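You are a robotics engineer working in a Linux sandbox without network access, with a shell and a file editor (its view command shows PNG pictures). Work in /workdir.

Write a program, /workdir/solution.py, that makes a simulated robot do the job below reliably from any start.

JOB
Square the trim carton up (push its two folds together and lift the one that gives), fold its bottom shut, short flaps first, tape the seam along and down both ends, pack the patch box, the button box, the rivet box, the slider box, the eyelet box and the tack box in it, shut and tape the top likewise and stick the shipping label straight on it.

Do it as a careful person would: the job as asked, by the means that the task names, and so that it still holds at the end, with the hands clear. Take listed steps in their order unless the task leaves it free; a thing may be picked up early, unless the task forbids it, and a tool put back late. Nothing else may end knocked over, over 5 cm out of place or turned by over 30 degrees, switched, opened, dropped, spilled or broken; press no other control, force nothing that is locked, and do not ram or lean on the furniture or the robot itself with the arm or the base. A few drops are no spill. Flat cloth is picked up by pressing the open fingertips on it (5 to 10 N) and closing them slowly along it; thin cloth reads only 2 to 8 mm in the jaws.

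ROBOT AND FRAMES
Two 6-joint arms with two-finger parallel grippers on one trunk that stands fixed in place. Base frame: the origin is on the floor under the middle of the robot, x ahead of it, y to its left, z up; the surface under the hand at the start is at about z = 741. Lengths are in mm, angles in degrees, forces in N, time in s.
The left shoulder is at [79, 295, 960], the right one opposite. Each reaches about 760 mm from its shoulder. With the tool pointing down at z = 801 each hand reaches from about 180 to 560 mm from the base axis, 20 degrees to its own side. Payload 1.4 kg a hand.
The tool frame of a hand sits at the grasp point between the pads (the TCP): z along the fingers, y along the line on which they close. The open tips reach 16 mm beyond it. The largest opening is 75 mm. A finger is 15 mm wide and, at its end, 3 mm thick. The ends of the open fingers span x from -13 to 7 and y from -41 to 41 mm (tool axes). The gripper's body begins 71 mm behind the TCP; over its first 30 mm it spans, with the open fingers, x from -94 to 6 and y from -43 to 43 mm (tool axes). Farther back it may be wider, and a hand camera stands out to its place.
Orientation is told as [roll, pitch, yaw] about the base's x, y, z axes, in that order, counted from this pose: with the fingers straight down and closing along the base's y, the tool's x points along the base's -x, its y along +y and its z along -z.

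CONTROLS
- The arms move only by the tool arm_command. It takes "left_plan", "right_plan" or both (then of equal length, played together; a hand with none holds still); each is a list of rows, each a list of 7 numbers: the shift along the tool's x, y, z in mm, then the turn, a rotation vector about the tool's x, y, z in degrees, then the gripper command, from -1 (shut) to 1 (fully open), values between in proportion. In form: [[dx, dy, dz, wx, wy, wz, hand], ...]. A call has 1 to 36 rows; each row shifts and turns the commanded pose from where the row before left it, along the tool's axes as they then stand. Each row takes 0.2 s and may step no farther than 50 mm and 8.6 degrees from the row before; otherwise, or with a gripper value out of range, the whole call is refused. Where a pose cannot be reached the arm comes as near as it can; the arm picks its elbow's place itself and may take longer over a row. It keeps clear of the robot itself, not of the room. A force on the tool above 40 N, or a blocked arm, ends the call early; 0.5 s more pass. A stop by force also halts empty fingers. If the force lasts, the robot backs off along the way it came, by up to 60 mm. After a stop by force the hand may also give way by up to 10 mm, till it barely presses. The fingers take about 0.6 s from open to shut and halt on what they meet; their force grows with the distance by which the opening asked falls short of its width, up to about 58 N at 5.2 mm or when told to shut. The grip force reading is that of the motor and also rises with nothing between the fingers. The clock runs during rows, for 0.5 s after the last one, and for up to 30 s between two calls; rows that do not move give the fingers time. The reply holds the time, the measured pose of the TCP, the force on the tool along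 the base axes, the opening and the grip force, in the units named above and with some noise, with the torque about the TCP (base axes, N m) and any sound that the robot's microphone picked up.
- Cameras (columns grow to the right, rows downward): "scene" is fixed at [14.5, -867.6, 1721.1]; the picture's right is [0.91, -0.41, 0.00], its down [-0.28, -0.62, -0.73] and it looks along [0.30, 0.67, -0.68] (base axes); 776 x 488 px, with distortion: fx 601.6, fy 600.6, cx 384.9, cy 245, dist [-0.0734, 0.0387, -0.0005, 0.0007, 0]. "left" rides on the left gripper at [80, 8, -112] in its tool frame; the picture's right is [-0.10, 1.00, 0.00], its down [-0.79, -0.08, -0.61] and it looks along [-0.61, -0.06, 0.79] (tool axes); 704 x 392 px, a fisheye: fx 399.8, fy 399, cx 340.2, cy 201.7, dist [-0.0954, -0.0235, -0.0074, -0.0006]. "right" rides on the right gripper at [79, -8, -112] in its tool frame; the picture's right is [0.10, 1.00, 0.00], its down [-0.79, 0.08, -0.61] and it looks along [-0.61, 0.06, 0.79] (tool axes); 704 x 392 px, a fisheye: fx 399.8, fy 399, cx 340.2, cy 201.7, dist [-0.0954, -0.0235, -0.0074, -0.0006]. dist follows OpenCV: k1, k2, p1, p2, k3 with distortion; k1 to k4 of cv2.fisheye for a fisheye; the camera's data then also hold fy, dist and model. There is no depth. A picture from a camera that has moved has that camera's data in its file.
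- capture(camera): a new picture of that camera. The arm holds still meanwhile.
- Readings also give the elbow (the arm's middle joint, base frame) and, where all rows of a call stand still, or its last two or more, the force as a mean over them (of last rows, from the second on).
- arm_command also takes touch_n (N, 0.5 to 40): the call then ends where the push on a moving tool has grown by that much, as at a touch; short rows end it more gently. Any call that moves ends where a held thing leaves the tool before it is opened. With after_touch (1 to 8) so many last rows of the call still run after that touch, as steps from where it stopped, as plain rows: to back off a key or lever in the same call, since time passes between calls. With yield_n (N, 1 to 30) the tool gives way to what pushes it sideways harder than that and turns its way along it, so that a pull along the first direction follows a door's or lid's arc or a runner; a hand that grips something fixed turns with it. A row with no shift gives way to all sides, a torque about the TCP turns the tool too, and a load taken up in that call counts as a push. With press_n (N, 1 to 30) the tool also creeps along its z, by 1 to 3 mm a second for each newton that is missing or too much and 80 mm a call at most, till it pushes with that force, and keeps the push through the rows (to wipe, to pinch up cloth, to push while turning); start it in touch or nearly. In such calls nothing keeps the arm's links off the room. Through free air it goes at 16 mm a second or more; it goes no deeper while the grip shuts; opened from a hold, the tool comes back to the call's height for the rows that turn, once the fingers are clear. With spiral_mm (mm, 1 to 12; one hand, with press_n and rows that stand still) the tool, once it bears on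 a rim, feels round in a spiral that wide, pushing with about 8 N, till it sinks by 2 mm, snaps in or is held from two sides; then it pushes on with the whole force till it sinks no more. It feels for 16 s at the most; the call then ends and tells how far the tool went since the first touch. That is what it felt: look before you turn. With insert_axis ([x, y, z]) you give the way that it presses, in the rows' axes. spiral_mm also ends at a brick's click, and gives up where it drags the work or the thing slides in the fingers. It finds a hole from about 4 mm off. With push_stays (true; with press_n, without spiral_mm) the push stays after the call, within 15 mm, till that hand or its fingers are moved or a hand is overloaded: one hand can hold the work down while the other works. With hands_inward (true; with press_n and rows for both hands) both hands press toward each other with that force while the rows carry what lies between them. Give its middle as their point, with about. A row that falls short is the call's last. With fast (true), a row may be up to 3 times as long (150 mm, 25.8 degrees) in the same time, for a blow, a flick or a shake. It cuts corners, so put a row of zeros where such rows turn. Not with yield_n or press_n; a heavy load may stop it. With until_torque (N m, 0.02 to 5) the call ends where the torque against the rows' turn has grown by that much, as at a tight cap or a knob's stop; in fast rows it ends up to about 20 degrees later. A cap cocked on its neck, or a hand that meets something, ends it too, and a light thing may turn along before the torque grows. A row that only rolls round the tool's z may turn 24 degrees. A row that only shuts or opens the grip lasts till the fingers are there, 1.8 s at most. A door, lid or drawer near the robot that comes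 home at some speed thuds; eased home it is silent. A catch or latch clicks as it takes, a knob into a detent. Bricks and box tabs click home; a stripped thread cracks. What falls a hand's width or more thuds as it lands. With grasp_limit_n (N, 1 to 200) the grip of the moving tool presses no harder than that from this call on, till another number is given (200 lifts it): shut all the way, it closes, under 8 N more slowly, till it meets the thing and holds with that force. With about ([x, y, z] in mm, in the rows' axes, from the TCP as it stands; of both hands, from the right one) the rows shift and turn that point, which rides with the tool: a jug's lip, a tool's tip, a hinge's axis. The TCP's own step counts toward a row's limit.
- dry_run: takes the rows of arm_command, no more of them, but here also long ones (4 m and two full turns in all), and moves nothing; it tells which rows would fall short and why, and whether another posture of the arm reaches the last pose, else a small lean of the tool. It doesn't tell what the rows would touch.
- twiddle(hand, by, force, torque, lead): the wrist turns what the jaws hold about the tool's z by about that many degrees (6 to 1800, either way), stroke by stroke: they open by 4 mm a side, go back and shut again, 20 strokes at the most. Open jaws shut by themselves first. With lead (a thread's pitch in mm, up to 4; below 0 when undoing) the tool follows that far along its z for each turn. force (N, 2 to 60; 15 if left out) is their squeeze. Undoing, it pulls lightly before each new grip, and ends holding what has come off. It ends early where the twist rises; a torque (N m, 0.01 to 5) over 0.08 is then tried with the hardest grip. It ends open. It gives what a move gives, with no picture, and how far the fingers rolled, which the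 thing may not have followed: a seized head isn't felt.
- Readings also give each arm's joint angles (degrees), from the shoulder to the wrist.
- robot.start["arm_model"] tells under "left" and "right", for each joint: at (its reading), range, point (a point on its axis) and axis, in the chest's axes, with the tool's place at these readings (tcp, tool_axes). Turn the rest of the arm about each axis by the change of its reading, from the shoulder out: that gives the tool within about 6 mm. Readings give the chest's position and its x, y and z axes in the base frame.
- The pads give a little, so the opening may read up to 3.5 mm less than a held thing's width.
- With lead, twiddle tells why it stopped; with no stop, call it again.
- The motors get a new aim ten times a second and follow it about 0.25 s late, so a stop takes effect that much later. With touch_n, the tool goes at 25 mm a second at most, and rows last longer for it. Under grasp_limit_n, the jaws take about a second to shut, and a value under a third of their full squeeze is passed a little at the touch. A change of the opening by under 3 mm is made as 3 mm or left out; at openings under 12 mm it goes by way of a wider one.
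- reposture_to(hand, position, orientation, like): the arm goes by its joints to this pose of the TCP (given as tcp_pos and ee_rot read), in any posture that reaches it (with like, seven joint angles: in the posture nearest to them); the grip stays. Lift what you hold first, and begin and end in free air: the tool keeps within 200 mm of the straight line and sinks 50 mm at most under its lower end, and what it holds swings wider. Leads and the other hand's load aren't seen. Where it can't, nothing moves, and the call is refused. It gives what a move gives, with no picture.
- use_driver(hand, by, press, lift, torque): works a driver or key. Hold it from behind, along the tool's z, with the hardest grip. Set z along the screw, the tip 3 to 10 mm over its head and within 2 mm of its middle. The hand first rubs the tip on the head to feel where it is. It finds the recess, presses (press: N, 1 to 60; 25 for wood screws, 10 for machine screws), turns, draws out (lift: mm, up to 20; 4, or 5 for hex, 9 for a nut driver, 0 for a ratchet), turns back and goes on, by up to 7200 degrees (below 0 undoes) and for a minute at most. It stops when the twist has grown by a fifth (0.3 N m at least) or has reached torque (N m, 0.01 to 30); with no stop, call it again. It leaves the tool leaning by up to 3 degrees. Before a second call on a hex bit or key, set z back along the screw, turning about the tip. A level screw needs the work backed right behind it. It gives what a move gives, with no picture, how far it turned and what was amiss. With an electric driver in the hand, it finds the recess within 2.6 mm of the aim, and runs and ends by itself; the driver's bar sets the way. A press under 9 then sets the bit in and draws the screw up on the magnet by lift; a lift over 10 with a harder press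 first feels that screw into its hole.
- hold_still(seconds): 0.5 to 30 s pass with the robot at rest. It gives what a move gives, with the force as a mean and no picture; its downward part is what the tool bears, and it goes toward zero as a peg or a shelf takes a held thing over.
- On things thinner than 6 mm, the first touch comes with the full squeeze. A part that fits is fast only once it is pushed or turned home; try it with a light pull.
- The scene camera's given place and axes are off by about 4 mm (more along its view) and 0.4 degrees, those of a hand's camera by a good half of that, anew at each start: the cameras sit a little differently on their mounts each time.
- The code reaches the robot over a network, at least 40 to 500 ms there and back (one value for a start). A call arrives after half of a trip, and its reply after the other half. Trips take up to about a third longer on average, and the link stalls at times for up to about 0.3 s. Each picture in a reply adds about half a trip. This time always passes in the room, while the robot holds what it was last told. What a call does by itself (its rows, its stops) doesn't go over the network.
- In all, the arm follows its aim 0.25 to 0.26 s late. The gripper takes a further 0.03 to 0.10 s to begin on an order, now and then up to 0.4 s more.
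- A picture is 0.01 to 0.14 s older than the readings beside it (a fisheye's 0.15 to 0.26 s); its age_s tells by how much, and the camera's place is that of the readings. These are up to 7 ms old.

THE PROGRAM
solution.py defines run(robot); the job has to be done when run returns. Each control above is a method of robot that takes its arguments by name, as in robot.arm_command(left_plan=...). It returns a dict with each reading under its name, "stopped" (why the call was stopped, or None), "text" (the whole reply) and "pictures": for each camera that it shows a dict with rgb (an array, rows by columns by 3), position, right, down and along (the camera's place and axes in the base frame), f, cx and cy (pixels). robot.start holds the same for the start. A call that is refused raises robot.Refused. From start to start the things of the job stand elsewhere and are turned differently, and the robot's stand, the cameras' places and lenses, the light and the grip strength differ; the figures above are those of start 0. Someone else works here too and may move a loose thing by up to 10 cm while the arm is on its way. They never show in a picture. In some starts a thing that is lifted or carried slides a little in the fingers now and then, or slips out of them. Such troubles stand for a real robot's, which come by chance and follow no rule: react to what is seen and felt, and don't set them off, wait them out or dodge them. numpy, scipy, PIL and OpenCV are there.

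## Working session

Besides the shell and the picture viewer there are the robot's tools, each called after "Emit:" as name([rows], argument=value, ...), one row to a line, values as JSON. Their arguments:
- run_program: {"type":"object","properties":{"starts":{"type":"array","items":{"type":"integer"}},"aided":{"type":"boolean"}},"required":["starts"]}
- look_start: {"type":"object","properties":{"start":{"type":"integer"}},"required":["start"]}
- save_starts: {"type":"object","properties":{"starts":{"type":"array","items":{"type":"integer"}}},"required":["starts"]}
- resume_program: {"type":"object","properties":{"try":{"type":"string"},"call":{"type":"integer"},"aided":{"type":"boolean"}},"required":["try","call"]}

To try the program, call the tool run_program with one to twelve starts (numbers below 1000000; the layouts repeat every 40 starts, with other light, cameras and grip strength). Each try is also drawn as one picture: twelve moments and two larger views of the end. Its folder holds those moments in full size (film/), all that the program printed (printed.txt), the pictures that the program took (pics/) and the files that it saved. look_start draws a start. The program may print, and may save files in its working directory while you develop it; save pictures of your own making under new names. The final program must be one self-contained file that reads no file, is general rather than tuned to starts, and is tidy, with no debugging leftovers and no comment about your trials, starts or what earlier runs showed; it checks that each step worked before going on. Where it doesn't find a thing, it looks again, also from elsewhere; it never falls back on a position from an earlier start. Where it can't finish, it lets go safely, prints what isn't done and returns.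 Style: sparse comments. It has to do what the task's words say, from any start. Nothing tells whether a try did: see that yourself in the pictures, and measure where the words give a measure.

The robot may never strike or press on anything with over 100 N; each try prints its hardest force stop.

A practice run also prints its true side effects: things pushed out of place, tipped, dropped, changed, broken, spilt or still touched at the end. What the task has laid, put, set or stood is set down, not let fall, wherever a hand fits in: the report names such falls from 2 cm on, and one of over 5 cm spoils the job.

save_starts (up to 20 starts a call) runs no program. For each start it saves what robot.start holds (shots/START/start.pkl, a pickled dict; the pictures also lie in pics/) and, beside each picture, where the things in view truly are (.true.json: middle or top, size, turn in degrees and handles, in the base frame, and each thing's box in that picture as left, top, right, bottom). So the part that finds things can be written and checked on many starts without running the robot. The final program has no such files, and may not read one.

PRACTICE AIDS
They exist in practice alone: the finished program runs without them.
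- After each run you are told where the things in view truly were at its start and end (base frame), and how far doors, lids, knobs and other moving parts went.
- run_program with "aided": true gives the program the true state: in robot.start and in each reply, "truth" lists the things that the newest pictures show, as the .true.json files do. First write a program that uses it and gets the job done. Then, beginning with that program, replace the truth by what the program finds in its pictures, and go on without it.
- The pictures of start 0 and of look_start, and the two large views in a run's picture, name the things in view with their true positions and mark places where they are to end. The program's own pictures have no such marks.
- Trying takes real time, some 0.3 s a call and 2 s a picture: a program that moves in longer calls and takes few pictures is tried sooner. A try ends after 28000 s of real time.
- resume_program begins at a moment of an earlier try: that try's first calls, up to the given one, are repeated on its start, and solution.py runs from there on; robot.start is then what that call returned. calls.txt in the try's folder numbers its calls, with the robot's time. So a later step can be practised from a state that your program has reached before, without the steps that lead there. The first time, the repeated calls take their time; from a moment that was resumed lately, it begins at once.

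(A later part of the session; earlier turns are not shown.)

```bash
cd /workdir/tmp && export OMP_NUM_THREADS=1 OPENBLAS_NUM_THREADS=1 && python3 - <<'E'
from ed import *
between('src/d_see.py','def box_stances(','def gun_shape','''def any_stance(name, place, tipped=True):
    tilts = (np.eye(3), turn(EX, 180), turn(EX, 90), turn(EX, -90), turn(EY, 90), turn(EY, -90))[:6 if tipped else 1]
    return [shape.moved(0, yaw) for shape in [box_shape(name, place, R, 8) for R in tilts] for yaw in range(0, 180, 15)]


def fit_box(views, name, guess):
    """The box near a guess, however it lies; or None."""
    shape = close_up([box_shape(name, guess[0], rz(yaw) @ guess[1]) for yaw in (-15, 0, 15)], views[0], 20, (-5, 0, 5))
    if shape.support(views)[1] < 0.7:
        other = locate(any_stance(name, guess[0]), views, square(28, 4), (0,))
        shape = close_up([shape, box_shape(name, other.centre, other.R)], views[0], 5, (-2, 0, 2))
    return box_of(name, shape) if sure(shape, views, 0.1, 0.4) else None


def find_box(views, name, table, others, tipped=True):
    """A box anywhere on the table but at the blocks of other things."""
    fits = []
    for spot in [spot for spot in blobs(views, BOX_PAINT[name], TABLE + 16, 55, table, 9, 30) if distance([spot], others) > 14][:4]:
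        near = sorted(showing(views, spot), key=lambda view: norm(view.p - spot))[:6]
        if near:
            shape = locate(any_stance(name, spot, tipped), near, square(28, 4), (0,))
            score, shape = box_shape(name, shape.centre, shape.R).settled(near, (1, 0.5))
            fits.append((V(1, 0.3, 0) @ shape.support(near), (shape, near)))
    return box_of(name, best(fits)[0]) if fits and sure(*best(fits), 0.1, 0.1) else None


''')
sub('src/d_see.py','''    shape = locate([gun_shape(*guess)], views, square(24, 3), np.arange(-12, 13, 3), 4, (2.1, 1, 0.5))
''','''    shape = close_up([gun_shape(guess[0], rz(yaw) @ guess[1]) for yaw in (-12, 0, 12)], views[0], 25, (-4, 0, 4))
''')
sub('src/d_see.py','''    shape = locate([label_shape(*guess, feeder)], views, square(15, 2.5), np.arange(-9, 10, 3), 4, (2.1, 1, 0.5))
''','''    shape = close_up([label_shape(*guess, feeder)], views[0], 15, np.arange(-9, 10, 3))
''')
sub('tmp/tb.py',"print(nm,n[:3],'e',I(r['e'])","print(nm,n[:3],r['h'],'e',I(r['e'])")
sub('tmp/tb.py',"dict(e=e,","dict(e=e,h=I(B[2]*2),")
E
cat > tg.py <<'E'
import lib
from lib import *
import time, multiprocessing as mp
cv2.setNumThreads(1)
KIND=sys.argv[1]
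def one(f):
    k,vs,(g,*_)=load(f); t=seen(vs).get({'gun':'red tape gun','label':'shipping label'}[KIND]); S=[]
    def sure(shape,views,*a): S.append(shape.support(views)); return True
    lib.sure=sure
    t0=time.time(); B=fit_gun(vs,g) if KIND=='gun' else fit_label(vs,g,g[0][2]<830)
    if not t: return name(f),None,S[0]
    c=t['handles'][0]+rz(t['yaw'])@EX*65 if KIND=='gun' else V(*t['centre'])
    return name(f),dict(e=(B[0]-c)@B[1],yaw=wrap(heading(B[1][:,0])-t['yaw']-90*(KIND=='label'),180),g=norm((g[0]-c)[:2]),tilt=t.get('tilt'),t=time.time()-t0,d=norm(vs[0].p-g[0]),flip=np.sign(vs[0].R[:,1]@B[1][:,0])),S[0]
if __name__=='__main__':
    fs=[path(n,KIND) for n in sys.argv[2:]] if ':' in sys.argv[2] else sorted(glob.glob('/workdir/runs/%s/see_*_%s.pkl'%(sys.argv[2],KIND)))
    R=mp.Pool(2).map(one,fs,1); ok=[]
    for nm,r,s in R:
        if r is None: print(nm,'no truth',I(V(*s)*100)); continue
        bad=norm(r['e'][:2])>4.5 or abs(r['yaw'])>2.5 or s[0]<.15 or s[1]<.4
        if r['g']<15: ok.append((*r['e'],r['yaw'],*s,r['t'],r['flip']))
        if bad or r['g']>15 or ':' in sys.argv[2] or KIND=='label': print(nm,'e',I(r['e']),'yaw %.1f g %.0f tilt %s d %.0f %d'%(r['yaw'],r['g'],r['tilt'],r['d'],r['flip']),'sup',I(V(*s)*100))
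    ok=np.array(ok)
    for fl in (1,-1):
        if (ok[:,-1]==fl).any(): print((ok[:,-1]==fl).sum()); print(np.percentile(ok[ok[:,-1]==fl],(0,10,50,90,100),axis=0).round(2)*V(1,1,1,1,100,100,100,1,1))
E
python3 tb.py 081:2:428 081:2:431 081:2:440 081:2:444 081:2:459 081:2:463 081:2:472 059:0:100 059:12:097 059:7:098 057:18:047 059:12:114 | head -12; time python3 tg.py gun '*'; python3 tg.py label '*'
```

```text
081:2:428 eye 55,28,40 e 1,0,-6 yaw 0 g 0 tilt 90 d 228 sup 40,33,62
081:2:431 eye 55,40,28 e 17,-24,-6 yaw 5 g 0 tilt 90 d 175 sup 29,22,50
081:2:440 eye 55,28,40 e 0,0,-6 yaw 1 g 0 tilt 90 d 228 sup 51,58,38
081:2:444 eye 55,40,28 e 33,-44,-13 yaw 2 g 0 tilt 90 d 174 sup 28,53,50
081:2:459 eye 55,28,40 e 0,0,-6 yaw -1 g 0 tilt 90 d 229 sup 30,57,57
081:2:463 eye 55,40,28 e 1,1,-10 yaw 6 g 0 tilt 90 d 176 sup 8,-5,53
081:2:472 eye 55,28,40 e -1,-1,0 yaw 0 g 4 tilt 90 d 209 sup 25,16,56
059:0:100 eye 55,28,40 e -4,5,0 yaw 0 g 16 tilt 90 d 205 sup 49,86,36
059:12:097 eye 55,40,28 e 0,4,-2 yaw 2 g 6 tilt 0 d 198 sup 32,47,63
059:7:098 eye 55,40,28 e 2,1,-2 yaw -1 g 3 tilt 0 d 201 sup 30,53,52
057:18:047 pat 68,50,36 e -1,1,-5 yaw 0 g 0 tilt 0 d 236 sup 25,55,63
059:12:114 tac 55,40,28 e 1,-5,-7 yaw 3 g 0 tilt 1 d 228 sup 26,56,55
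058:0:174 e 9,2,-4 yaw -0.3 g 0 tilt 0 d 241 1 sup 35,100,50
058:0:186 e 6,-1,-2 yaw -1.1 g 4 tilt 0 d 241 1 sup 39,96,52
059:0:195 e 14,2,-6 yaw -0.3 g 0 tilt 0 d 241 1 sup 35,99,50
059:0:207 e 8,0,-3 yaw -0.7 g 4 tilt 0 d 240 1 sup 40,98,52
059:1:151 e 6,1,-5 yaw -0.7 g 0 tilt 0 d 248 1 sup 36,99,51
059:1:163 e 5,1,-3 yaw -0.7 g 3 tilt 0 d 240 1 sup 37,86,52
059:10:274 e 7,0,-6 yaw -0.3 g 0 tilt 0 d 243 1 sup 38,100,51
059:10:284 e 6,0,-3 yaw -0.3 g 3 tilt 0 d 232 1 sup 38,99,50
059:12:241 e -6,-1,6 yaw -1.4 g 34 tilt 0 d 236 1 sup 32,87,51
059:18:165 e 12,1,-8 yaw -1.1 g 0 tilt 0 d 240 1 sup 30,100,50
059:3:175 e 9,1,-2 yaw -1.0 g 4 tilt 0 d 234 1 sup 38,79,52
059:5:152 e 6,0,-3 yaw -1.1 g 0 tilt 0 d 234 1 sup 33,100,49
059:5:164 e 7,0,-2 yaw -1.0 g 3 tilt 0 d 232 1 sup 38,96,52
059:7:195 e 5,2,-5 yaw -1.1 g 0 tilt 0 d 241 1 sup 31,98,50
059:7:206 e 6,2,-3 yaw -1.0 g 3 tilt 0 d 236 1 sup 34,93,52
060:0:153 e 12,1,-5 yaw -0.3 g 0 tilt 0 d 241 1 sup 35,100,50
060:0:165 e 9,0,-2 yaw -0.7 g 3 tilt 0 d 236 1 sup 40,94,52
060:12:193 e -8,-2,6 yaw -1.8 g 34 tilt 0 d 240 1 sup 32,87,51
060:5:173 e -5,1,-9 yaw 0.3 g 0 tilt 0 d 212 -1 sup 34,100,23
060:7:153 e 8,2,-6 yaw -0.7 g 0 tilt 0 d 238 1 sup 32,96,50
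060:7:215 e -4,1,-10 yaw -0.3 g 0 tilt 0 d 214 -1 sup 35,98,24
060:7:285 e -6,11,-14 yaw 18.8 g 63 tilt 0 d 134 -1 sup -7,73,21
061:12:314 e -6,0,-6 yaw 0.0 g 0 tilt 1 d 212 -1 sup 32,100,23
067:12:314 e -6,0,-6 yaw -0.0 g 0 tilt 1 d 213 -1 sup 33,100,23
068:12:386 e -5,0,-4 yaw -0.7 g 4 tilt 1 d 204 -1 sup 32,100,23
068:12:746 e -5,0,-3 yaw 0.2 g 3 tilt 1 d 204 -1 sup 31,100,23
068:12:763 e 11,-1,-1 yaw -1.1 g 3 tilt 0 d 231 1 sup 41,88,51
076:0:148 e 8,0,-4 yaw -0.3 g 0 tilt 0 d 240 1 sup 36,100,50
076:0:160 e 11,0,-4 yaw -0.4 g 5 tilt 0 d 237 1 sup 42,95,52
076:14:162 e 7,1,-1 yaw -0.3 g 0 tilt 0 d 243 1 sup 31,97,51
076:14:174 e 8,1,-2 yaw -0.7 g 8 tilt 0 d 237 1 sup 32,96,52
076:18:141 e 10,2,-7 yaw -0.7 g 0 tilt 0 d 242 1 sup 30,98,50
076:3:150 e 11,0,-3 yaw -1.0 g 4 tilt 0 d 234 1 sup 39,80,52
076:5:112 e 6,-1,-3 yaw -1.1 g 0 tilt 0 d 237 1 sup 34,100,50
076:5:124 e 8,1,-1 yaw -0.7 g 3 tilt 0 d 225 1 sup 38,93,50
076:5:191 e -5,-1,-9 yaw -0.7 g 0 tilt 0 d 211 -1 sup 33,100,23
076:9:193 e 9,1,-4 yaw -0.2 g 7 tilt 0 d 233 1 sup 41,82,53
080:18:153 e 10,1,-3 yaw -0.7 g 10 tilt 0 d 232 1 sup 34,95,51
081:0:157 e 11,1,-5 yaw -0.3 g 0 tilt 0 d 240 1 sup 35,100,51
081:0:169 e 6,0,-1 yaw -0.3 g 4 tilt 0 d 239 1 sup 40,96,52
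081:0:588 e 8,0,-3 yaw -0.7 g 0 tilt 0 d 250 1 sup 39,100,51
081:0:601 e 10,2,-4 yaw -0.7 g 3 tilt 0 d 235 1 sup 36,100,51
081:1:140 e 6,2,-3 yaw 0.0 g 4 tilt 0 d 240 1 sup 38,90,52
081:10:167 e 7,0,-6 yaw -0.3 g 0 tilt 0 d 242 1 sup 37,100,50
081:10:179 e 5,-1,-3 yaw -1.1 g 2 tilt 0 d 235 1 sup 39,99,50
081:10:595 e 7,-1,-4 yaw -0.7 g 0 tilt 0 d 245 1 sup 39,100,51
081:10:608 e 7,0,-6 yaw -1.1 g 8 tilt 0 d 237 1 sup 40,100,49
081:13:141 e 5,2,-2 yaw -1.4 g 7 tilt 0 d 234 1 sup 38,76,51
081:13:208 e -5,1,-10 yaw -0.7 g 0 tilt 0 d 216 -1 sup 32,100,23
081:13:260 e -5,1,-10 yaw -0.8 g 4 tilt 0 d 210 -1 sup 32,96,24
081:13:585 e -5,0,-6 yaw -1.3 g 16 tilt 0 d 216 -1 sup 29,100,25
081:13:590 e -5,1,-9 yaw -0.7 g 0 tilt 0 d 224 -1 sup 33,100,23
081:13:643 e -6,2,-7 yaw -0.2 g 9 tilt 0 d 213 -1 sup 33,96,24
081:13:648 e -6,2,-9 yaw 0.0 g 0 tilt 0 d 222 -1 sup 33,100,23
081:13:703 e -5,1,-7 yaw -0.7 g 11 tilt 0 d 213 -1 sup 31,99,25
081:13:708 e -5,1,-10 yaw -0.7 g 0 tilt 0 d 221 -1 sup 33,100,23
081:14:169 e 5,1,-1 yaw -0.3 g 0 tilt 0 d 243 1 sup 31,98,51
081:14:182 e 8,1,-3 yaw -1.0 g 7 tilt 0 d 237 1 sup 31,98,51
081:14:305 e -5,0,-6 yaw -0.3 g 3 tilt 0 d 204 -1 sup 32,100,24
081:14:553 e -6,1,-9 yaw 0.0 g 0 tilt 0 d 217 -1 sup 28,98,24
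081:14:610 e 9,1,-3 yaw -1.1 g 0 tilt 0 d 245 1 sup 30,100,51
081:14:623 e 11,2,-3 yaw -0.3 g 6 tilt 0 d 238 1 sup 29,92,53
081:2:154 e 5,0,-5 yaw -0.7 g 0 tilt 0 d 241 1 sup 39,94,50
081:2:166 e 5,2,-2 yaw -1.0 g 8 tilt 0 d 232 1 sup 41,80,51
081:3:156 e 6,1,-5 yaw -0.3 g 0 tilt 0 d 244 1 sup 39,94,50
081:3:169 e 6,1,-1 yaw -1.0 g 5 tilt 0 d 234 1 sup 39,81,51
081:3:620 e 9,1,-3 yaw -0.7 g 0 tilt 0 d 243 1 sup 40,84,51
081:4:170 e 5,2,-3 yaw -1.1 g 0 tilt 0 d 239 1 sup 41,91,50
081:4:645 e 10,1,-4 yaw -0.7 g 4 tilt 0 d 232 1 sup 41,86,52
081:5:139 e 10,0,-2 yaw -1.0 g 2 tilt 0 d 225 1 sup 37,95,52
081:5:206 e -5,-1,-9 yaw -0.7 g 0 tilt 0 d 211 -1 sup 32,100,23
081:5:258 e -6,-1,-10 yaw -0.6 g 6 tilt 0 d 204 -1 sup 32,100,23
081:5:596 e 8,-1,-3 yaw -1.1 g 0 tilt 0 d 239 1 sup 35,99,51
081:5:609 e 5,0,-2 yaw -0.7 g 4 tilt 0 d 231 1 sup 34,100,50
081:6:184 e 5,0,-5 yaw -1.4 g 0 tilt 0 d 241 1 sup 30,100,50
081:6:196 e 7,2,-2 yaw -1.1 g 10 tilt 0 d 233 1 sup 32,99,51
081:6:263 e -4,1,-12 yaw -0.7 g 0 tilt 0 d 215 -1 sup 30,100,23
081:6:322 e -22,1,-14 yaw 0.7 g 55 tilt 1 d 176 -1 sup 21,37,23
081:6:327 e 7,2,-13 yaw 0.7 g 0 tilt 1 d 193 -1 sup 30,100,29
081:8:201 e 8,1,-3 yaw -0.7 g 0 tilt 0 d 245 1 sup 32,98,50
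081:8:281 e -6,1,-7 yaw 0.0 g 0 tilt 0 d 219 -1 sup 29,97,24
081:8:334 e -7,0,-6 yaw -0.9 g 5 tilt 0 d 208 -1 sup 31,98,25
081:8:570 e -6,1,-7 yaw -0.7 g 0 tilt 0 d 217 -1 sup 28,96,24
081:8:622 e -6,1,-7 yaw -0.4 g 3 tilt 0 d 205 -1 sup 31,99,24
081:8:627 e 4,1,0 yaw -1.1 g 0 tilt 0 d 244 1 sup 36,94,52
081:9:187 e 6,-1,-7 yaw -1.4 g 0 tilt 0 d 239 1 sup 36,99,49
081:9:200 e 6,0,-3 yaw -1.0 g 5 tilt 0 d 235 1 sup 39,87,51
081:9:327 e -5,1,-13 yaw 0.1 g 14 tilt 0 d 209 -1 sup 31,91,24
081:9:767 e -5,1,-13 yaw 0.3 g 9 tilt 0 d 210 -1 sup 32,94,24
75
[[ -0.3  -2.   -8.4  -1.4  29.   76.   48.    0.4   1. ]
 [  3.   -0.7  -5.5  -1.1  31.   85.   49.    0.4   1. ]
 [  6.2   0.8  -2.7  -0.7  37.   96.   51.    0.4   1. ]
 [ 10.4   1.9   0.   -0.3  41.  100.   52.    0.4   1. ]
 [ 14.3   2.5   3.5   0.   44.  100.   53.    0.5   1. ]]
68
[[ -6.5  -2.6 -13.4  -0.9  22.   91.   22.    0.3  -1. ]
 [ -5.7  -1.4 -11.9  -0.7  28.   93.   22.    0.4  -1. ]
 [ -3.4   0.5  -8.9  -0.   32.  100.   23.    0.4  -1. ]
 [ -1.8   1.5  -5.9   0.3  35.  100.   24.    0.4  -1. ]
 [  7.2   2.   -1.5   0.7  38.  100.   29.    0.4  -1. ]]
081:0:612 e 0,-2,-1 yaw 0.6 g 0 tilt 0 d 205 1 sup 47,95,54
081:0:629 e 5,4,-2 yaw -6.5 g 5 tilt 13 d 223 1 sup 24,74,98
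081:0:646 e -6,1,7 yaw 1.6 g 4 tilt 0 d 218 1 sup 47,100,100
081:10:627 e -1,0,0 yaw -0.9 g 0 tilt 0 d 200 1 sup 43,99,38
081:10:643 e -7,3,4 yaw 2.8 g 5 tilt 0 d 222 1 sup 35,88,98
081:10:660 e -8,2,8 yaw 2.0 g 5 tilt 0 d 217 1 sup 42,100,100
081:14:635 e 1,0,3 yaw 1.8 g 0 tilt 0 d 199 1 sup 40,99,37
081:14:652 e -9,4,3 yaw 1.0 g 3 tilt 2 d 228 1 sup 36,84,98
081:14:669 e -6,4,6 yaw 1.1 g 3 tilt 0 d 220 1 sup 49,100,100
081:3:642 e -1,0,-2 yaw -0.8 g 0 tilt 0 d 203 1 sup 45,99,39
081:3:660 e -6,2,2 yaw 4.0 g 7 tilt 0 d 222 1 sup 41,83,96
081:3:677 e -8,3,7 yaw 0.9 g 8 tilt 0 d 220 1 sup 47,100,100
081:4:657 e 0,-2,1 yaw 1.8 g 0 tilt 0 d 195 1 sup 49,99,35
081:4:672 e -6,3,3 yaw 2.5 g 8 tilt 0 d 222 1 sup 43,83,96
081:4:689 e -7,2,8 yaw 1.0 g 8 tilt 0 d 216 1 sup 53,100,100
081:5:620 e 0,1,0 yaw 0.6 g 0 tilt 0 d 195 1 sup 43,98,37
081:5:637 e -7,0,4 yaw 1.7 g 6 tilt 3 d 223 1 sup 33,83,100
081:5:654 e -7,0,8 yaw 1.5 g 5 tilt 0 d 213 1 sup 50,100,100
081:8:652 e 1,1,3 yaw 1.1 g 0 tilt 0 d 203 1 sup 40,98,53
081:8:670 e 13,8,-19 yaw -3.5 g 1 tilt 30 d 227 1 sup 29,87,99
081:8:689 e -9,2,7 yaw 0.3 g 8 tilt 0 d 220 1 sup 47,100,100
21
[[ -9.3  -2.3 -19.1  -6.5  24.   74.   35.    0.2   1. ]
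 [ -8.   -0.3  -1.8  -0.9  33.   83.   37.    0.2   1. ]
 [ -6.    1.5   3.2   1.1  43.   99.   98.    0.2   1. ]
 [  1.2   3.9   7.5   2.5  49.  100.  100.    0.3   1. ]
 [ 12.9   7.7   8.4   4.   53.  100.  100.    0.4   1. ]]
real	0m30.135s
user	0m56.318s
sys	0m3.058s
```

```bash
cd /workdir/tmp && export OMP_NUM_THREADS=1 OPENBLAS_NUM_THREADS=1 && cat > v6.py <<'E'
from lib import *
from v5 import overlay
ims=[]
for n in sys.argv[1:]:
    k,vs,(g,*_)=load(path(n,'gun')); t=seen(vs)['red tape gun']; G=rz(t['yaw']); c=t['handles'][0]+G@EX*65
    ims.append(overlay(vs[0],gun_shape(c,G),1.3,(slice(0,392),slice(100,600))))
save('m.png',ims,2,0.8)
E
python3 v6.py 081:0:157 081:5:206 081:9:327 081:4:645
```

```text
(no output)
```

View /workdir/tmp/m.png

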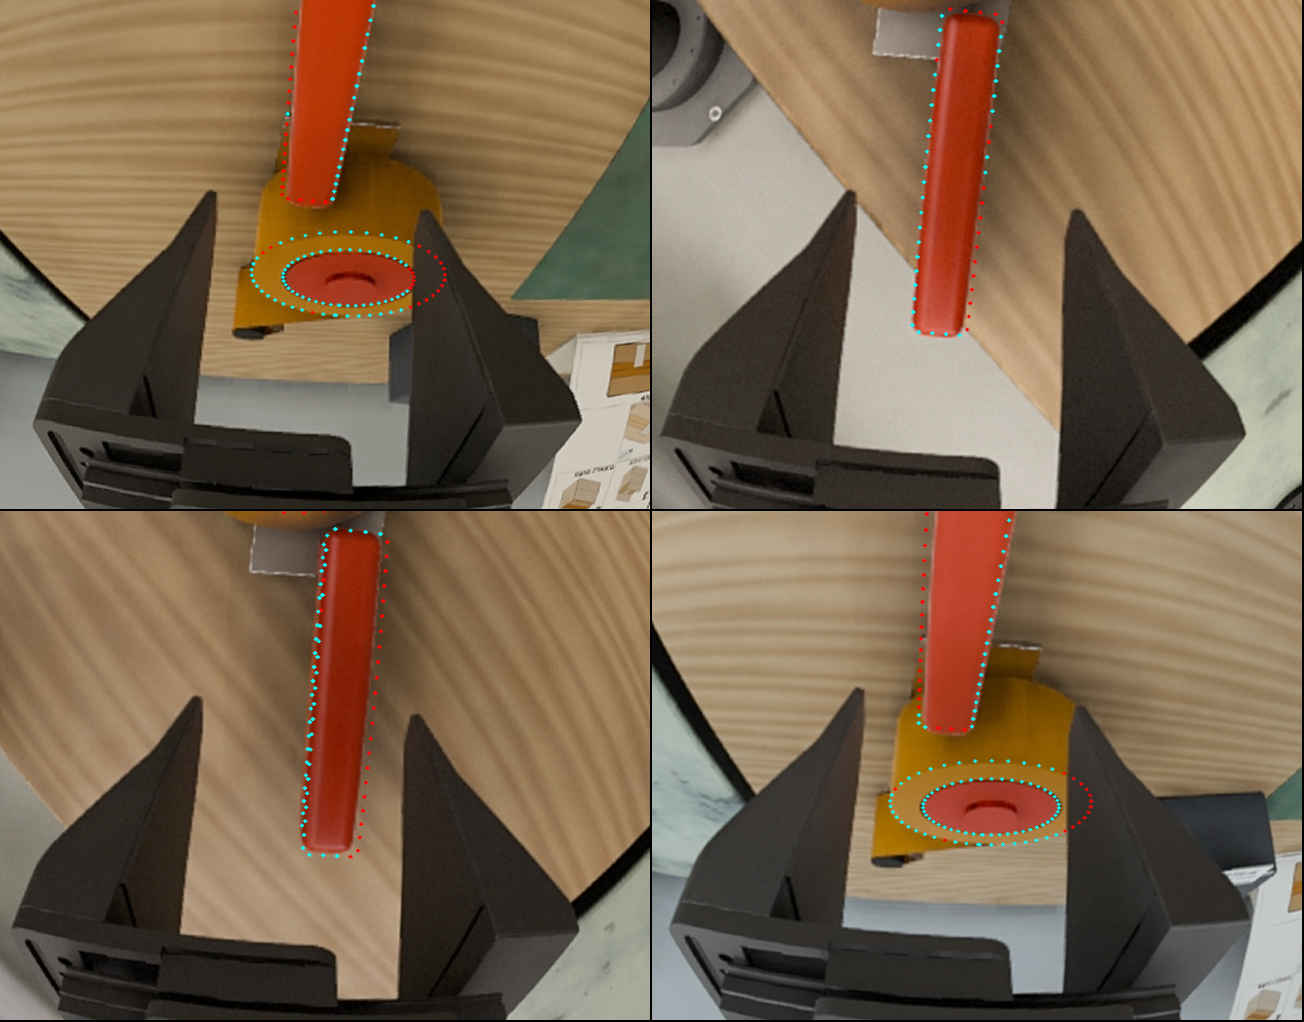

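```bash
cd /workdir/tmp && export OMP_NUM_THREADS=1 OPENBLAS_NUM_THREADS=1 && python3 - <<'E'
from ed import *
sub('src/d_see.py','''    shape = close_up([gun_shape(guess[0], rz(yaw) @ guess[1]) for yaw in (-12, 0, 12)], views[0], 25, (-4, 0, 4))
''','''    shape = locate([gun_shape(guess[0], rz(yaw) @ guess[1]) for yaw in (-12, 0, 12)], views, square(27, 3), (-4, 0, 4), 6, (2.1, 1, 0.5))
''')
E
for k in "hh=(66,11.5,12)" "hh=(65,10.3,12)" "hh=(64.5,10,13),hc=(-60.5,0,1)" "hh=(64,10.5,14),hc=(-61,0,0)"; do echo $k; K=$k python3 tg.py gun '0[78]*' | grep -v '^0' | grep -A5 -E '^[0-9]+$' | cut -c1-60; done
```

```text
hh=(66,11.5,12)
50
[[ -7.2  -2.2   0.   -1.5  29.   75.   48.    0.2   1. ]
 [ -4.8  -1.5   0.   -1.4  30.   82.   48.    0.3   1. ]
 [  1.9   0.4   0.   -0.9  35.   95.   50.    0.3   1. ]
 [  4.4   1.5   0.   -0.3  40.   99.   51.    0.3   1. ]
 [  6.6   2.1   0.    0.   43.  100.   52.    0.3   1. ]]
57
[[ -5.3  -1.9   0.   -1.   18.   99.   21.    0.2  -1. ]
 [ -2.1  -1.3   0.   -0.8  23.  100.   22.    0.2  -1. ]
 [  0.5   0.8   0.   -0.3  27.  100.   22.    0.2  -1. ]
 [  1.8   2.    0.    0.3  30.  100.   23.    0.3  -1. ]
 [  5.5   2.9   0.    0.5  35.  100.   27.    0.3  -1. ]]
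hh=(65,10.3,12)
50
[[ -7.4  -2.5   0.   -3.1  30.   71.   49.    0.2   1. ]
 [ -4.9  -1.3   0.   -1.4  32.   79.   50.    0.2   1. ]
 [  1.6   0.4   0.   -1.   37.   94.   52.    0.3   1. ]
 [  4.8   1.7   0.   -0.3  40.   99.   53.    0.3   1. ]
 [  6.8   2.1   0.   -0.2  44.  100.   59.    0.3   1. ]]
57
[[ -6.8  -1.5   0.   -0.9  28.   98.   21.    0.2  -1. ]
 [ -3.3  -0.3   0.   -0.5  31.  100.   21.    0.2  -1. ]
 [  0.1   1.3   0.    0.   37.  100.   21.    0.2  -1. ]
 [  1.5   2.2   0.    0.4  40.  100.   23.    0.2  -1. ]
 [  5.5   2.7   0.    0.7  42.  100.   27.    0.3  -1. ]]
hh=(64.5,10,13),hc=(-60.5,0,1)
50
[[ -7.4  -2.5   0.   -3.1  30.   71.   49.    0.2   1. ]
 [ -4.8  -1.5   0.   -1.4  31.   79.   50.    0.2   1. ]
 [  1.5   0.4   0.   -1.   37.   94.   52.    0.3   1. ]
 [  4.4   1.7   0.   -0.3  40.   99.   53.    0.3   1. ]
 [  6.8   2.    0.    0.   43.  100.   59.    0.3   1. ]]
57
[[ -5.9  -1.6   0.   -0.8  27.   99.   21.    0.2  -1. ]
 [ -2.4  -0.6   0.   -0.7  31.  100.   21.    0.2  -1. ]
 [  0.6   1.3   0.   -0.2  37.  100.   21.    0.2  -1. ]
 [  2.4   2.2   0.    0.3  39.  100.   22.    0.3  -1. ]
 [  5.7   2.7   0.    0.5  41.  100.   28.    0.3  -1. ]]
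hh=(64,10.5,14),hc=(-61,0,0)
50
[[ -6.9  -2.5   0.   -1.4  30.   71.   49.    0.2   1. ]
 [ -4.8  -1.3   0.   -1.4  32.   78.   49.    0.2   1. ]
 [  2.1   0.2   0.   -1.   37.   94.   51.    0.3   1. ]
 [  4.4   1.6   0.   -0.3  41.   99.   52.    0.3   1. ]
 [  6.8   2.1   0.   -0.2  44.  100.   53.    0.3   1. ]]
57
[[ -5.   -1.6   0.   -0.8  30.   99.   20.    0.2  -1. ]
 [ -1.8  -0.6   0.   -0.7  32.  100.   20.    0.2  -1. ]
 [  0.9   1.3   0.    0.   38.  100.   20.    0.2  -1. ]
 [  2.8   2.4   0.    0.3  40.  100.   21.    0.2  -1. ]
 [  5.7   2.7   0.    0.7  42.  100.   28.    0.3  -1. ]]
```

```bash
cd /workdir/tmp && export OMP_NUM_THREADS=1 OPENBLAS_NUM_THREADS=1 && python3 - <<'E'
from ed import *
sub('src/d_see.py','''    shape = close_up([label_shape(*guess, feeder)], views[0], 15, np.arange(-9, 10, 3))
''','''    shape = locate([label_shape(*guess, feeder)], views, square(20, 2.5), np.arange(-9, 10, 3), 4, (2.1, 1, 0.5))
''')
sub('src/d_see.py','hh=(66,11.5,12)','hh=(65,10.3,12)')
E
for k in "lz=-2.5" "lz=0"; do echo $k; K=$k python3 tg.py label '*' | grep '^0' | cut -c1-70; done
cat > v7.py <<'E'
from lib import *
from v5 import overlay
ims=[]
for n in sys.argv[1:]:
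    k,vs,(g,*_)=load(path(n,'label')); t=seen(vs)['shipping label']; G=rz(heading(g[1][:,0])+wrap(t['yaw']+90-heading(g[1][:,0]),180)); c=V(*t['centre'])
    u,w=vs[0].project(c).astype(int); ims.append(overlay(vs[0],label_shape(c,G,c[2]<830),2,(slice(max(0,w-90),w+90),slice(u-110,u+110))))
save('m.png',ims,3,0.8)
E
K=lz=0 python3 v7.py 081:0:612 081:0:629 081:0:646 081:8:652 081:8:670 081:8:689 081:4:657 081:4:672 081:4:689
```

```text
lz=-2.5
081:0:612 e 3,-3,0 yaw 0.1 g 0 tilt 0 d 205 1 sup 46,97,52
081:0:629 e 12,4,-7 yaw -6.0 g 5 tilt 13 d 223 1 sup 18,84,98
081:0:646 e 3,0,0 yaw 0.9 g 4 tilt 0 d 218 1 sup 38,100,100
081:10:627 e 0,0,0 yaw -0.9 g 0 tilt 0 d 200 1 sup 42,99,38
081:10:643 e 6,2,-5 yaw 2.1 g 5 tilt 0 d 222 1 sup 23,89,96
081:10:660 e 3,2,-1 yaw 1.5 g 5 tilt 0 d 217 1 sup 26,100,100
081:14:635 e -6,4,0 yaw 0.3 g 0 tilt 0 d 199 1 sup 34,98,40
081:14:652 e 2,3,-5 yaw 0.3 g 3 tilt 2 d 228 1 sup 29,83,97
081:14:669 e 2,3,0 yaw 1.1 g 3 tilt 0 d 220 1 sup 43,100,100
081:3:642 e 3,-2,0 yaw -1.1 g 0 tilt 0 d 203 1 sup 43,98,38
081:3:660 e 2,1,-5 yaw 1.9 g 7 tilt 0 d 222 1 sup 31,76,98
081:3:677 e 1,3,-1 yaw 0.9 g 8 tilt 0 d 220 1 sup 41,100,100
081:4:657 e -3,0,0 yaw 1.2 g 0 tilt 0 d 195 1 sup 49,100,36
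081:4:672 e 4,2,-5 yaw 1.9 g 8 tilt 0 d 222 1 sup 25,89,96
081:4:689 e 3,2,-1 yaw 0.3 g 8 tilt 0 d 216 1 sup 42,100,100
081:5:620 e 1,1,0 yaw 0.6 g 0 tilt 0 d 195 1 sup 42,99,38
081:5:637 e 3,0,-5 yaw 1.7 g 6 tilt 3 d 223 1 sup 26,83,97
081:5:654 e 5,0,-1 yaw 0.8 g 5 tilt 0 d 213 1 sup 39,100,100
081:8:652 e -9,9,0 yaw 4.5 g 0 tilt 0 d 203 1 sup 23,91,60
081:8:670 e 2,6,-11 yaw -2.5 g 1 tilt 30 d 227 1 sup 18,82,99
081:8:689 e 1,1,-1 yaw 0.4 g 8 tilt 0 d 220 1 sup 41,100,100
lz=0
081:0:612 e 10,-5,0 yaw -0.7 g 0 tilt 0 d 205 1 sup 43,84,45
081:0:629 e 8,4,-7 yaw -5.4 g 5 tilt 13 d 223 1 sup 21,82,98
081:0:646 e 0,0,0 yaw 1.6 g 4 tilt 0 d 218 1 sup 45,100,100
081:10:627 e 6,-4,0 yaw -1.2 g 0 tilt 0 d 200 1 sup 38,87,36
081:10:643 e 2,2,-5 yaw 2.1 g 5 tilt 0 d 222 1 sup 31,89,97
081:10:660 e 0,2,-1 yaw 2.0 g 5 tilt 0 d 217 1 sup 35,100,100
081:14:635 e -1,0,0 yaw -0.6 g 0 tilt 0 d 199 1 sup 36,98,38
081:14:652 e -1,3,-5 yaw 0.9 g 3 tilt 2 d 228 1 sup 35,84,96
081:14:669 e -1,4,0 yaw 1.1 g 3 tilt 0 d 220 1 sup 48,100,100
081:3:642 e 10,-4,0 yaw -2.1 g 0 tilt 0 d 203 1 sup 39,78,37
081:3:660 e -1,1,-5 yaw 3.3 g 7 tilt 0 d 222 1 sup 37,79,97
081:3:677 e -2,3,-1 yaw 0.9 g 8 tilt 0 d 220 1 sup 46,100,100
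081:4:657 e 4,-2,0 yaw -0.2 g 0 tilt 0 d 195 1 sup 44,97,35
081:4:672 e 1,2,-5 yaw 1.8 g 8 tilt 0 d 222 1 sup 36,89,96
081:4:689 e 0,2,-1 yaw 1.0 g 8 tilt 0 d 216 1 sup 49,100,100
081:5:620 e 7,-2,0 yaw -0.8 g 0 tilt 0 d 195 1 sup 39,91,37
081:5:637 e 0,0,-5 yaw 1.7 g 6 tilt 3 d 223 1 sup 32,82,98
081:5:654 e 1,0,-1 yaw 1.5 g 5 tilt 0 d 213 1 sup 47,100,100
081:8:652 e -3,3,0 yaw 2.1 g 0 tilt 0 d 203 1 sup 29,93,56
081:8:670 e -2,3,-11 yaw -2.7 g 1 tilt 30 d 227 1 sup 21,81,97
081:8:689 e -2,1,-1 yaw 0.4 g 8 tilt 0 d 220 1 sup 46,100,100
```

View /workdir/tmp/m.png

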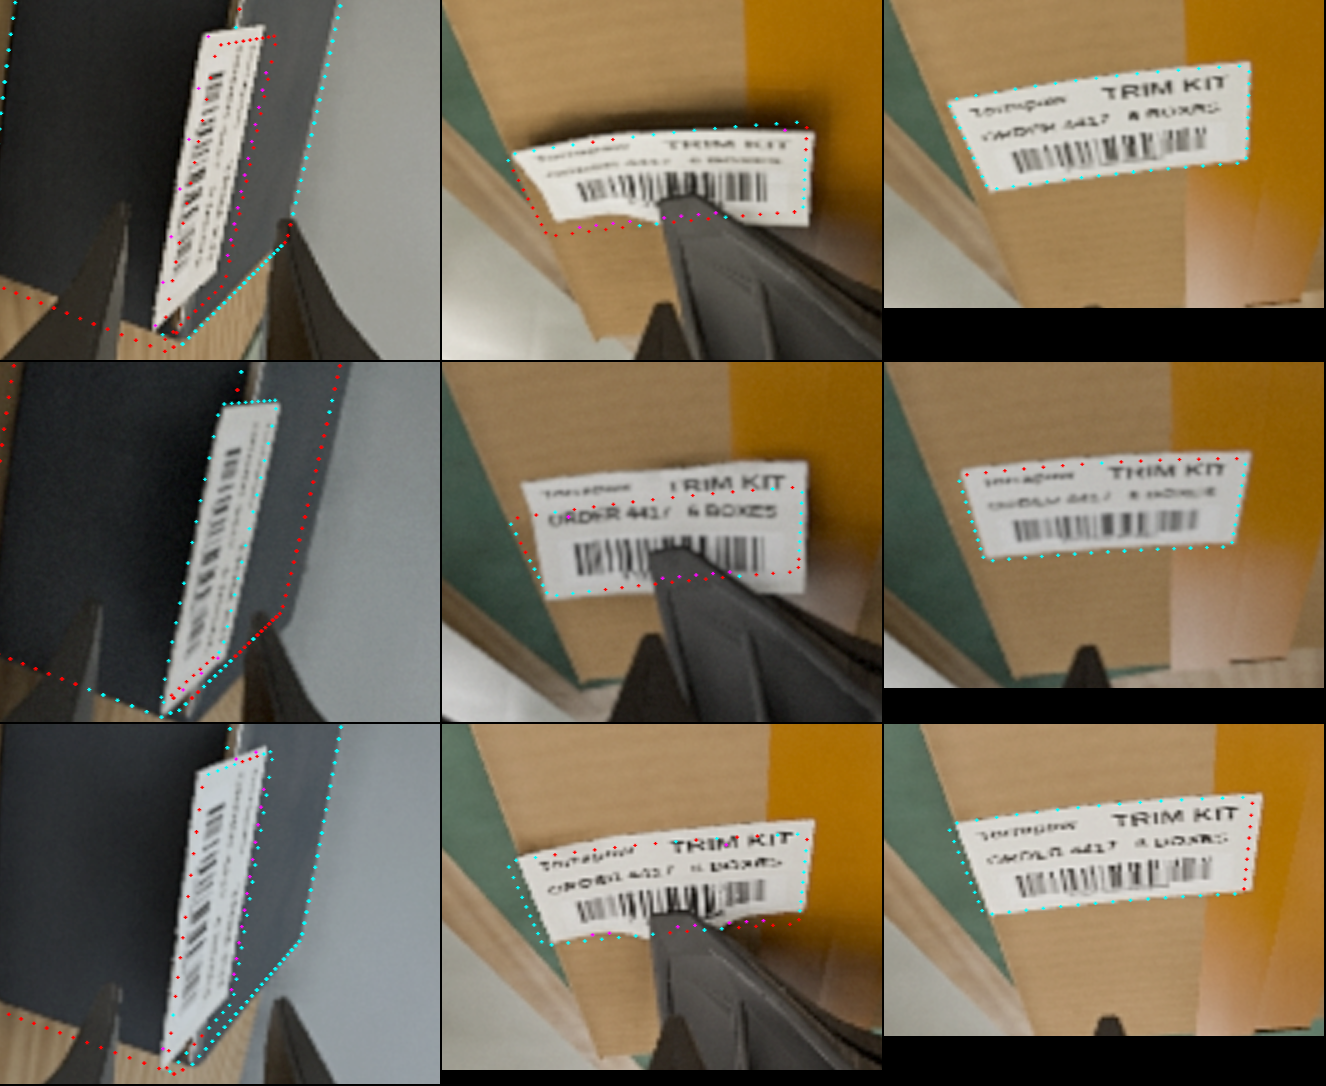

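```bash
cd /workdir/tmp && export OMP_NUM_THREADS=1 OPENBLAS_NUM_THREADS=1 && python3 - <<'E'
from ed import *
import re
f='src/d_see.py'
between(f,'def fit_label(','def find_label','''def fit_label(views, guess, feeder=False):
    shapes, turns = [label_shape(*guess, feeder)], np.arange(-9, 10, 3)
    shape = close_up(shapes, views[0], 15, turns) if feeder else locate(shapes, views, square(20, 2.5), turns, 4, (2.1, 1, 0.5))
    return (shape.centre, shape.R) if sure(shape, views, 0.12, 0.55) else None


''')
sub(f,'centre + EZ * K["lz"]','centre - EZ * 2.5 * feeder')
sub(f,'V(*K["fc"]), K["fh"]','V(-62, 0, -40), (57, 57, 34)')
sub(f,'V(*K["hc"]), K["hh"]','V(-60, 0, 1), (65, 10.3, 12)')
sub(f,'R @ V(*K["hub"])','R @ HUB')
sub(f,'rz(yaw) @ V(*K["hub"][:2], 0)','rz(yaw) @ HUB * V(1, 1, 0)')
sub(f,'K["r1"]','35.5'); sub(f,'K["r2"]','52.5')
sub(f,'np.ones((K["dil"], K["dil"]))), K["blur"]) - cv2.blur(edges, (21, 21))) - K["cost"])','np.ones((3, 3))), 1) - cv2.blur(edges, (21, 21))) - 0.25)')
sub(f,'uv / K["kde"]','uv / 10'); sub(f,'K["prior"]','0.1')
between(f,'import os\n','WOOD = ','')
sub('src/b_shapes.py','GUN_HEIGHT, ROLLER = 769.0, V(173, -36, 0)','GUN_HEIGHT, ROLLER, HUB = 769.0, V(173, -36, 0), V(61, 26.5, 26)')
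sub(f,'found[2] > 0.2','found[2] > 0.15')
sub(f,'''    return (shape.centre, shape.R) if sure(shape, views, 0.1, 0.1) else None


def find_gun''','''    return (shape.centre, shape.R) if sure(shape, views, 0.2, 0.55) else None


def find_gun''')
E
grep -n 'K\[' ../src/*.py; time python3 tc.py '081*' 1 | cut -c1-170
```

```text
../src/a_math.py:107:            Ri = np.eye(3) + math.sin(a) * self.K[i] + (1 - math.cos(a)) * self.K[i] @ self.K[i]
081:13:706 e 0,2,1 yaw 0.4 sh 0 fl 17,0,-2,0 sup 23,-7,68 C 392,-21,793 yaw 50 up 0,0,100 sh 92 fl 54,96,24,97 g 2,0
081:13:764 e 0,1,1 yaw 0.1 sh 0 fl 21,0,-2,0 sup 25,-6,66 C 390,-21,793 yaw 51 up 0,0,100 sh 92 fl 54,96,24,97 g 2,0
081:4:351 e 3,2,1 yaw 0.8 sh -5 fl 0,0,1,0 sup 18,0,92 C 388,30,793 yaw -16 up -1,0,100 sh 92 fl 1,1,0,0 g 4,5
081:6:261 e 55,-69,0 yaw -21.7 sh -3 fl 48,1,31,1 sup -3,-8,69 C 309,-37,877 yaw 72 up 0,0,100 sh 88 fl 0,92,4,70 g 98,-24
081:6:325 e -24,-143,1 yaw -25.5 sh 1 fl 60,0,85,0 sup 1,-17,72 C 362,154,877 yaw 111 up 0,1,100 sh 88 fl -1,92,3,71 g -53,-191
081:9:710 e 1,-2,1 yaw -0.7 sh -1 fl 12,0,4,0 sup 31,-4,64 C 401,-10,793 yaw 50 up 0,0,100 sh 92 fl 54,95,30,96 g 3,1
081:9:770 e 1,-2,1 yaw -1.0 sh -1 fl 13,0,2,0 sup 32,-4,65 C 399,-11,793 yaw 51 up 0,0,100 sh 92 fl 54,95,28,96 g 2,1
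081:9:827 e 38,-39,1 yaw -1.3 sh 2 fl 32,0,1,3 sup 12,-15,49 C 318,52,793 yaw 43 up 0,0,100 sh 92 fl 43,95,25,93 g 81,-63
224 t 1.2 pos [ 1.5  2.5 43.1] yaw [0.3 0.7 1.2] sup -3,22,29,-17,-7,0,49,62,80
real	2m18.802s
user	4m28.327s
sys	0m6.017s
```

```bash
cd /workdir && cat sm.sh; for s in 1 2 6 9 13; do echo "--- $s"; grep -E "^==|FAILED|STOP|lost" runs/081_start$s/log.txt | tail -7 | cut -c1-200; done
```

```text
#!/bin/bash
# sm.sh run [starts]: trouble lines
for d in runs/$1_start${2:-*}; do echo "-- ${d#runs/}: $(grep '^== ' $d/log.txt | tail -1 | cut -c1-60)"; grep -E "STOP|FAILED|SHORT|KEY|lost|search|not seen|WARN" $d/log.txt | grep -v "heard snap$" | grep -v "heard rip, snap$" | sed 's/; the commanded pose.*//; s/(the readings are.*//' | cut -c1-${W:-170} | head -${N:-12}; done
--- 1
== 2 square the carton up: call 109, t=204 (real 79)
== 3 stand it bottom up: call 125, t=243 (real 35)
== 4 get the tape gun ready: call 140, t=265 (real 21)
== 5 fold the short bottom flaps: call 171, t=311 (real 50)
== 6 fold the long bottom flaps: call 204, t=366 (real 56)
  STOP #251 stopped in row 36 (right hand): the arm was blocked; the commanded pose is now the measured one
FAILED #251 Failed('an arm was stopped on its way') tape:1291>put_gun:1209>travel:498
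--- 2
== 8 turn the carton over: call 323, t=654 (real 74)
  STOP #424 stopped in row 15 (left hand): the held thing left the tool; the commanded pose is now the measured one
#424 lost: a held thing slipped out of the fingers
#434 lost: the eyelet box is not in the fingers
#447 lost: the eyelet box is not in the fingers
#453 lost: the eyelet box has been moved
FAILED #472 Failed('the eyelet box cannot be reached') pack_all:1443>pack:1413
--- 6
== 1 make room for the carton: call 117, t=184 (real 139)
== 2 square the carton up: call 166, t=273 (real 89)
== 3 stand it bottom up: call 182, t=314 (real 36)
== 4 get the tape gun ready: call 196, t=337 (real 24)
== 5 fold the short bottom flaps: call 227, t=385 (real 52)
== 6 fold the long bottom flaps: call 261, t=444 (real 70)
FAILED #336 Failed('a pose is out of reach') tape:1290>run_tape:1261>gun:855>bend:355
--- 9
#486 lost: a held thing slipped out of the fingers
== 9 pack the boxes: call 569, t=1068 (real 245)
== 10 fold the short top flaps: call 600, t=1118 (real 75)
== 11 fold the long top flaps: call 634, t=1179 (real 79)
  STOP #642 stopped in row 4 (right hand): the held thing left the tool; the commanded pose is now the measured one
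#642 lost: a held thing slipped out of the fingers
FAILED #827 Failed('the tape does not hold the flaps') tape:1297
--- 13
  STOP #520 stopped in row 12 (right hand): the force on the tool passed its limit at 43 N (the readings are from after the stop); the commanded pose is now the m
  STOP #521 stopped in row 12 (right hand): the force on the tool passed its limit at 42 N (the readings are from after the stop); the commanded pose is now the m
  STOP #522 stopped in row 12 (right hand): the force on the tool passed its limit at 44 N (the readings are from after the stop); the commanded pose is now the m
  STOP #523 stopped in row 13 (right hand): the force on the tool passed its limit at 41 N (the readings are from after the stop); the commanded pose is now the m
  STOP #524 stopped in row 14 (right hand): the force on the tool passed its limit at 41 N (the readings are from after the stop); the commanded pose is now the m
== 11 fold the long top flaps: call 531, t=992 (real 109)
FAILED #764 Failed('the tape does not hold the flaps') tape:1297
```

```bash
cd /workdir && W=120 ./lg.sh 081 13 "== 10" "== 12" | head -62 | cut -c1-120; echo; W=120 ./lg.sh 081 6 "== 4" "== 7" | grep -v "fold [0-9]" | head -20; grep -E "^   #.* C " runs/081_start9/log.txt | tail -6 | cut -c1-120; grep -E "^   #.* C " runs/081_start1/log.txt | tail -3 | cut -c1-120
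```

```text
== 10 fold the short top flaps: call 498, t=916 (real 69)
   #508 C 402,-21,793 yaw 49 up 0,0,100 sh 92 fl 0,96,0,97|90,91,90,98  off -3,0,-1 -1
#509 at the flaps
#510 fold 0 extra 2.4
#511 fold 10 extra 2.1
#512 fold 20 extra 1.3
#513 fold 30 extra 1.9
#514 fold 45 extra 1.3
#515 fold 60 extra 0.0
#516 fold 75 extra 5.5
  STOP #517 stopped in row 7 (right hand): the force on the tool passed its limit at 40 N (the readings are from after t
#517 fold 90 extra 0.0
  STOP #519 stopped in row 13 (right hand): the force on the tool passed its limit at 44 N (the readings are from after 
#519 fold 0 extra 0.0
  STOP #520 stopped in row 12 (right hand): the force on the tool passed its limit at 43 N (the readings are from after 
#520 fold 10 extra 0.0
  STOP #521 stopped in row 12 (right hand): the force on the tool passed its limit at 42 N (the readings are from after 
#521 fold 20 extra 0.0
  STOP #522 stopped in row 12 (right hand): the force on the tool passed its limit at 44 N (the readings are from after 
#522 fold 30 extra 0.0
  STOP #523 stopped in row 13 (right hand): the force on the tool passed its limit at 41 N (the readings are from after 
#523 fold 45 extra 0.0
  STOP #524 stopped in row 14 (right hand): the force on the tool passed its limit at 41 N (the readings are from after 
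#524 fold 60 extra 0.0
#525 fold 75 extra 0.0
#526 fold 90 extra 0.0
   #531 C 399,-21,793 yaw 48 up 0,0,100 sh 92 fl 51,96,24,97|90,91,90,98  off -3,1,0 -1
== 11 fold the long top flaps: call 531, t=992 (real 109)
   gun 356,-483,769 44.0 0 0,0,0
#539 gun w 21.8  >C 399,-21,793 yaw 48 up 0,0,100 sh 92 fl 51,96,24,97|90,91,90,98
#545 over the seam at -139,2,36 F 1,0,1 w 21.8 lean -2  >C 397,-21,793 yaw 48 up 0,0,100 sh 92 fl 90,96,24,97|90,91,90,9
#547 roll (-155, -56, -3) at -157,12,-70 F 1,0,3 w 21.8 lean -2
#548 roll (-138, -56, -3, 2) at -133,7,-60 F 2,0,2 w 21.8 lean -4
#549 roll (-136, -56, -3, 5) at -136,6,-60 F 5,0,2 w 21.8 lean -3
#550 roll (-136, -42, -3, 5, 1) at -136,1,-46 F 5,0,4 w 21.8 lean -3
#551 roll (-136, -27, -3, 5, 1) at -135,-3,-28 F 5,1,4 w 21.8 lean -3
#552 roll (-136, -12, -2, 5, 1) at -135,-4,-13 F 5,2,4 w 21.8 lean -2
#553 roll (-136, -6, -1, 1.5, 1) at -114,-9,1 F 1,2,3 w 21.8 lean -3
#554 roll (-135, 10, 1, 1, 0) at -119,5,8 F 1,1,3 w 21.8 lean -1
#555 roll (-122, 13, 3, 1, -2) at -103,7,5 F 1,1,2 w 21.8 lean 1
#556 roll (-110, 12, 4, 1, -7) at -96,5,5 F 1,1,-4 w 21.8 lean 2
#557 roll (-80, 12, 6, 1, -8) at -74,1,5 F 2,1,-5 w 21.8 lean 5
#558 roll (-48, 12, 7, 1, -10) at -51,0,6 F 2,1,-7 w 21.8 lean 7
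  KEY #560 heard snap
#560 roll (-10, 12, 9, 1, -8) at -11,-2,5 F 2,2,-4 w 21.8 lean 10
#561 roll (30, 12, 15, 1, -7) at 32,-3,6 F 1,2,-4 w 21.8 lean 15
#562 roll (65, 12, 24, 1, -7) at 62,0,6 F 2,1,-4 w 21.8 lean 25
#563 roll (92, 12, 33, 1, -6) at 88,-4,6 F 2,2,-2 w 21.8 lean 34
#564 roll (108, 12, 40, 0, -5) at 99,-1,6 F 2,2,-1 w 21.8 lean 41
#565 roll (124, 10, 47, 0, -2) at 118,-6,6 F 2,1,1 w 21.8 lean 48
#566 roll (136, -4, 51) at 133,-6,-7 F 2,1,3 w 21.8 lean 51
#567 roll (136, -22, 52) at 135,-7,-17 F 2,2,2 w 21.8 lean 52
#568 roll (134, -22, 52, -2) at 133,0,-21 F 0,1,2 w 21.8 lean 52
#569 roll (134, -24, 52, -5, -1) at 135,2,-25 F -3,1,1 w 21.8 lean 52
#570 roll (134, -36, 51, -6, -2) at 138,6,-37 F -5,-1,-1 w 21.8 lean 52
#571 roll (134, -49, 50, -6, -2) at 138,3,-50 F -6,-1,-1 w 21.8 lean 51
#572 roll (134, -62, 47, -6, -2) at 139,3,-70 F -5,-1,0 w 21.8 lean 48
#573 roll (134, -62, 42) at 132,-7,-67 F 1,2,2 w 21.8 lean 43
#574 roll (155, -62, 42) at 149,-5,-61 F 2,3,3 w 21.8 lean 42
#575 roll (170, -40, 42) at 163,-1,-45 F 2,3,4 w 21.8 lean 43
  KEY #578 heard snap
   gun 352,-498,769 45.0 0 -4,-15,0

== 4 get the tape gun ready: call 196, t=337 (real 24)
#197 at the flaps
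   #227 C 394,-13,877 yaw -3 up 0,0,100 sh 89 fl -1,93,-1,71|0,1,0,-1  off 17,-3,0 -4
== 5 fold the short bottom flaps: call 227, t=385 (real 52)
   #238 C 408,-62,877 yaw 51 up 0,0,100 sh 88 fl -1,93,0,71|0,1,2,-1  off 3,3,1 1
#239 at the flaps
   #261 C 309,-37,877 yaw 72 up 0,0,100 sh 88 fl 0,92,4,70|8,1,1,-1  off -98,24,0 21
== 6 fold the long bottom flaps: call 261, t=444 (real 70)
   gun 352,-501,769 55.0 0 0,0,0
#269 gun w 21.8  >C 310,-37,877 yaw 72 up 0,0,100 sh 88 fl 0,92,4,70|8,1,1,-1
#275 over the seam at -139,1,30 F 0,0,1 w 21.8 lean -4  >C 301,-20,878 yaw 78 up -3,0,100 sh 88 fl 0,137,4,70|8,1,1,-1
#277 roll (-155, -56, -3) at -155,2,-58 F 0,0,0 w 21.8 lean -4
#278 roll (-138, -56, -3, 2) at -119,3,-57 F 1,0,0 w 21.8 lean -7
#279 roll (-136, -56, -3, 5) at -118,1,-57 F 4,0,0 w 21.8 lean -7
#280 roll (-136, -42, -3, 5, 1) at -114,-5,-38 F 4,1,1 w 21.8 lean -7
#281 roll (-136, -27, -3, 5, 1) at -111,-3,-21 F 3,1,0 w 21.8 lean -7
#282 roll (-136, -12, -2, 5, 1) at -108,-1,-6 F 3,1,0 w 21.8 lean -6
#283 roll (-136, -6, -1, 1.5, 1) at -113,1,-4 F 0,1,0 w 21.8 lean -5
#284 roll (-135, 10, 1, 1, 0) at -114,4,5 F 0,1,1 w 21.8 lean -3
#285 roll (-122, 13, 3, 1, -2) at -109,5,6 F 1,0,-1 w 21.8 lean -0
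   #611 C 401,-12,793 yaw 49 up 0,0,100 sh 92 fl 0,95,-1,96|90,96,90,98  off -4,8,-1 -1
   #634 C 404,-9,793 yaw 49 up 0,0,100 sh 92 fl 51,95,32,96|90,96,90,98  off 3,3,0 -0
   #650 C 404,-9,793 yaw 49 up 0,0,100 sh 92 fl 51,95,32,96|90,96,90,98  off 0,0,0 -0
   #710 C 401,-10,793 yaw 50 up 0,0,100 sh 92 fl 54,95,30,96|90,96,90,98  off -3,-1,0 1
   #770 C 399,-11,793 yaw 51 up 0,0,100 sh 92 fl 54,95,28,96|90,96,90,98  off -2,-1,0 1
   #827 C 318,52,793 yaw 43 up 0,0,100 sh 92 fl 43,95,25,93|90,96,90,98  off -81,63,0 -8
   #171 C 375,-10,877 yaw -0 up 0,0,100 sh 88 fl -1,102,0,102|0,0,0,0  off 0,1,0 -2
   #181 C 403,-10,877 yaw 50 up 0,0,100 sh 88 fl -1,98,0,98|0,0,0,0  off -2,0,1 0
   #204 C 400,-16,877 yaw 50 up 0,0,100 sh 88 fl 51,95,53,98|0,0,0,0  off -3,-5,0 -0
```

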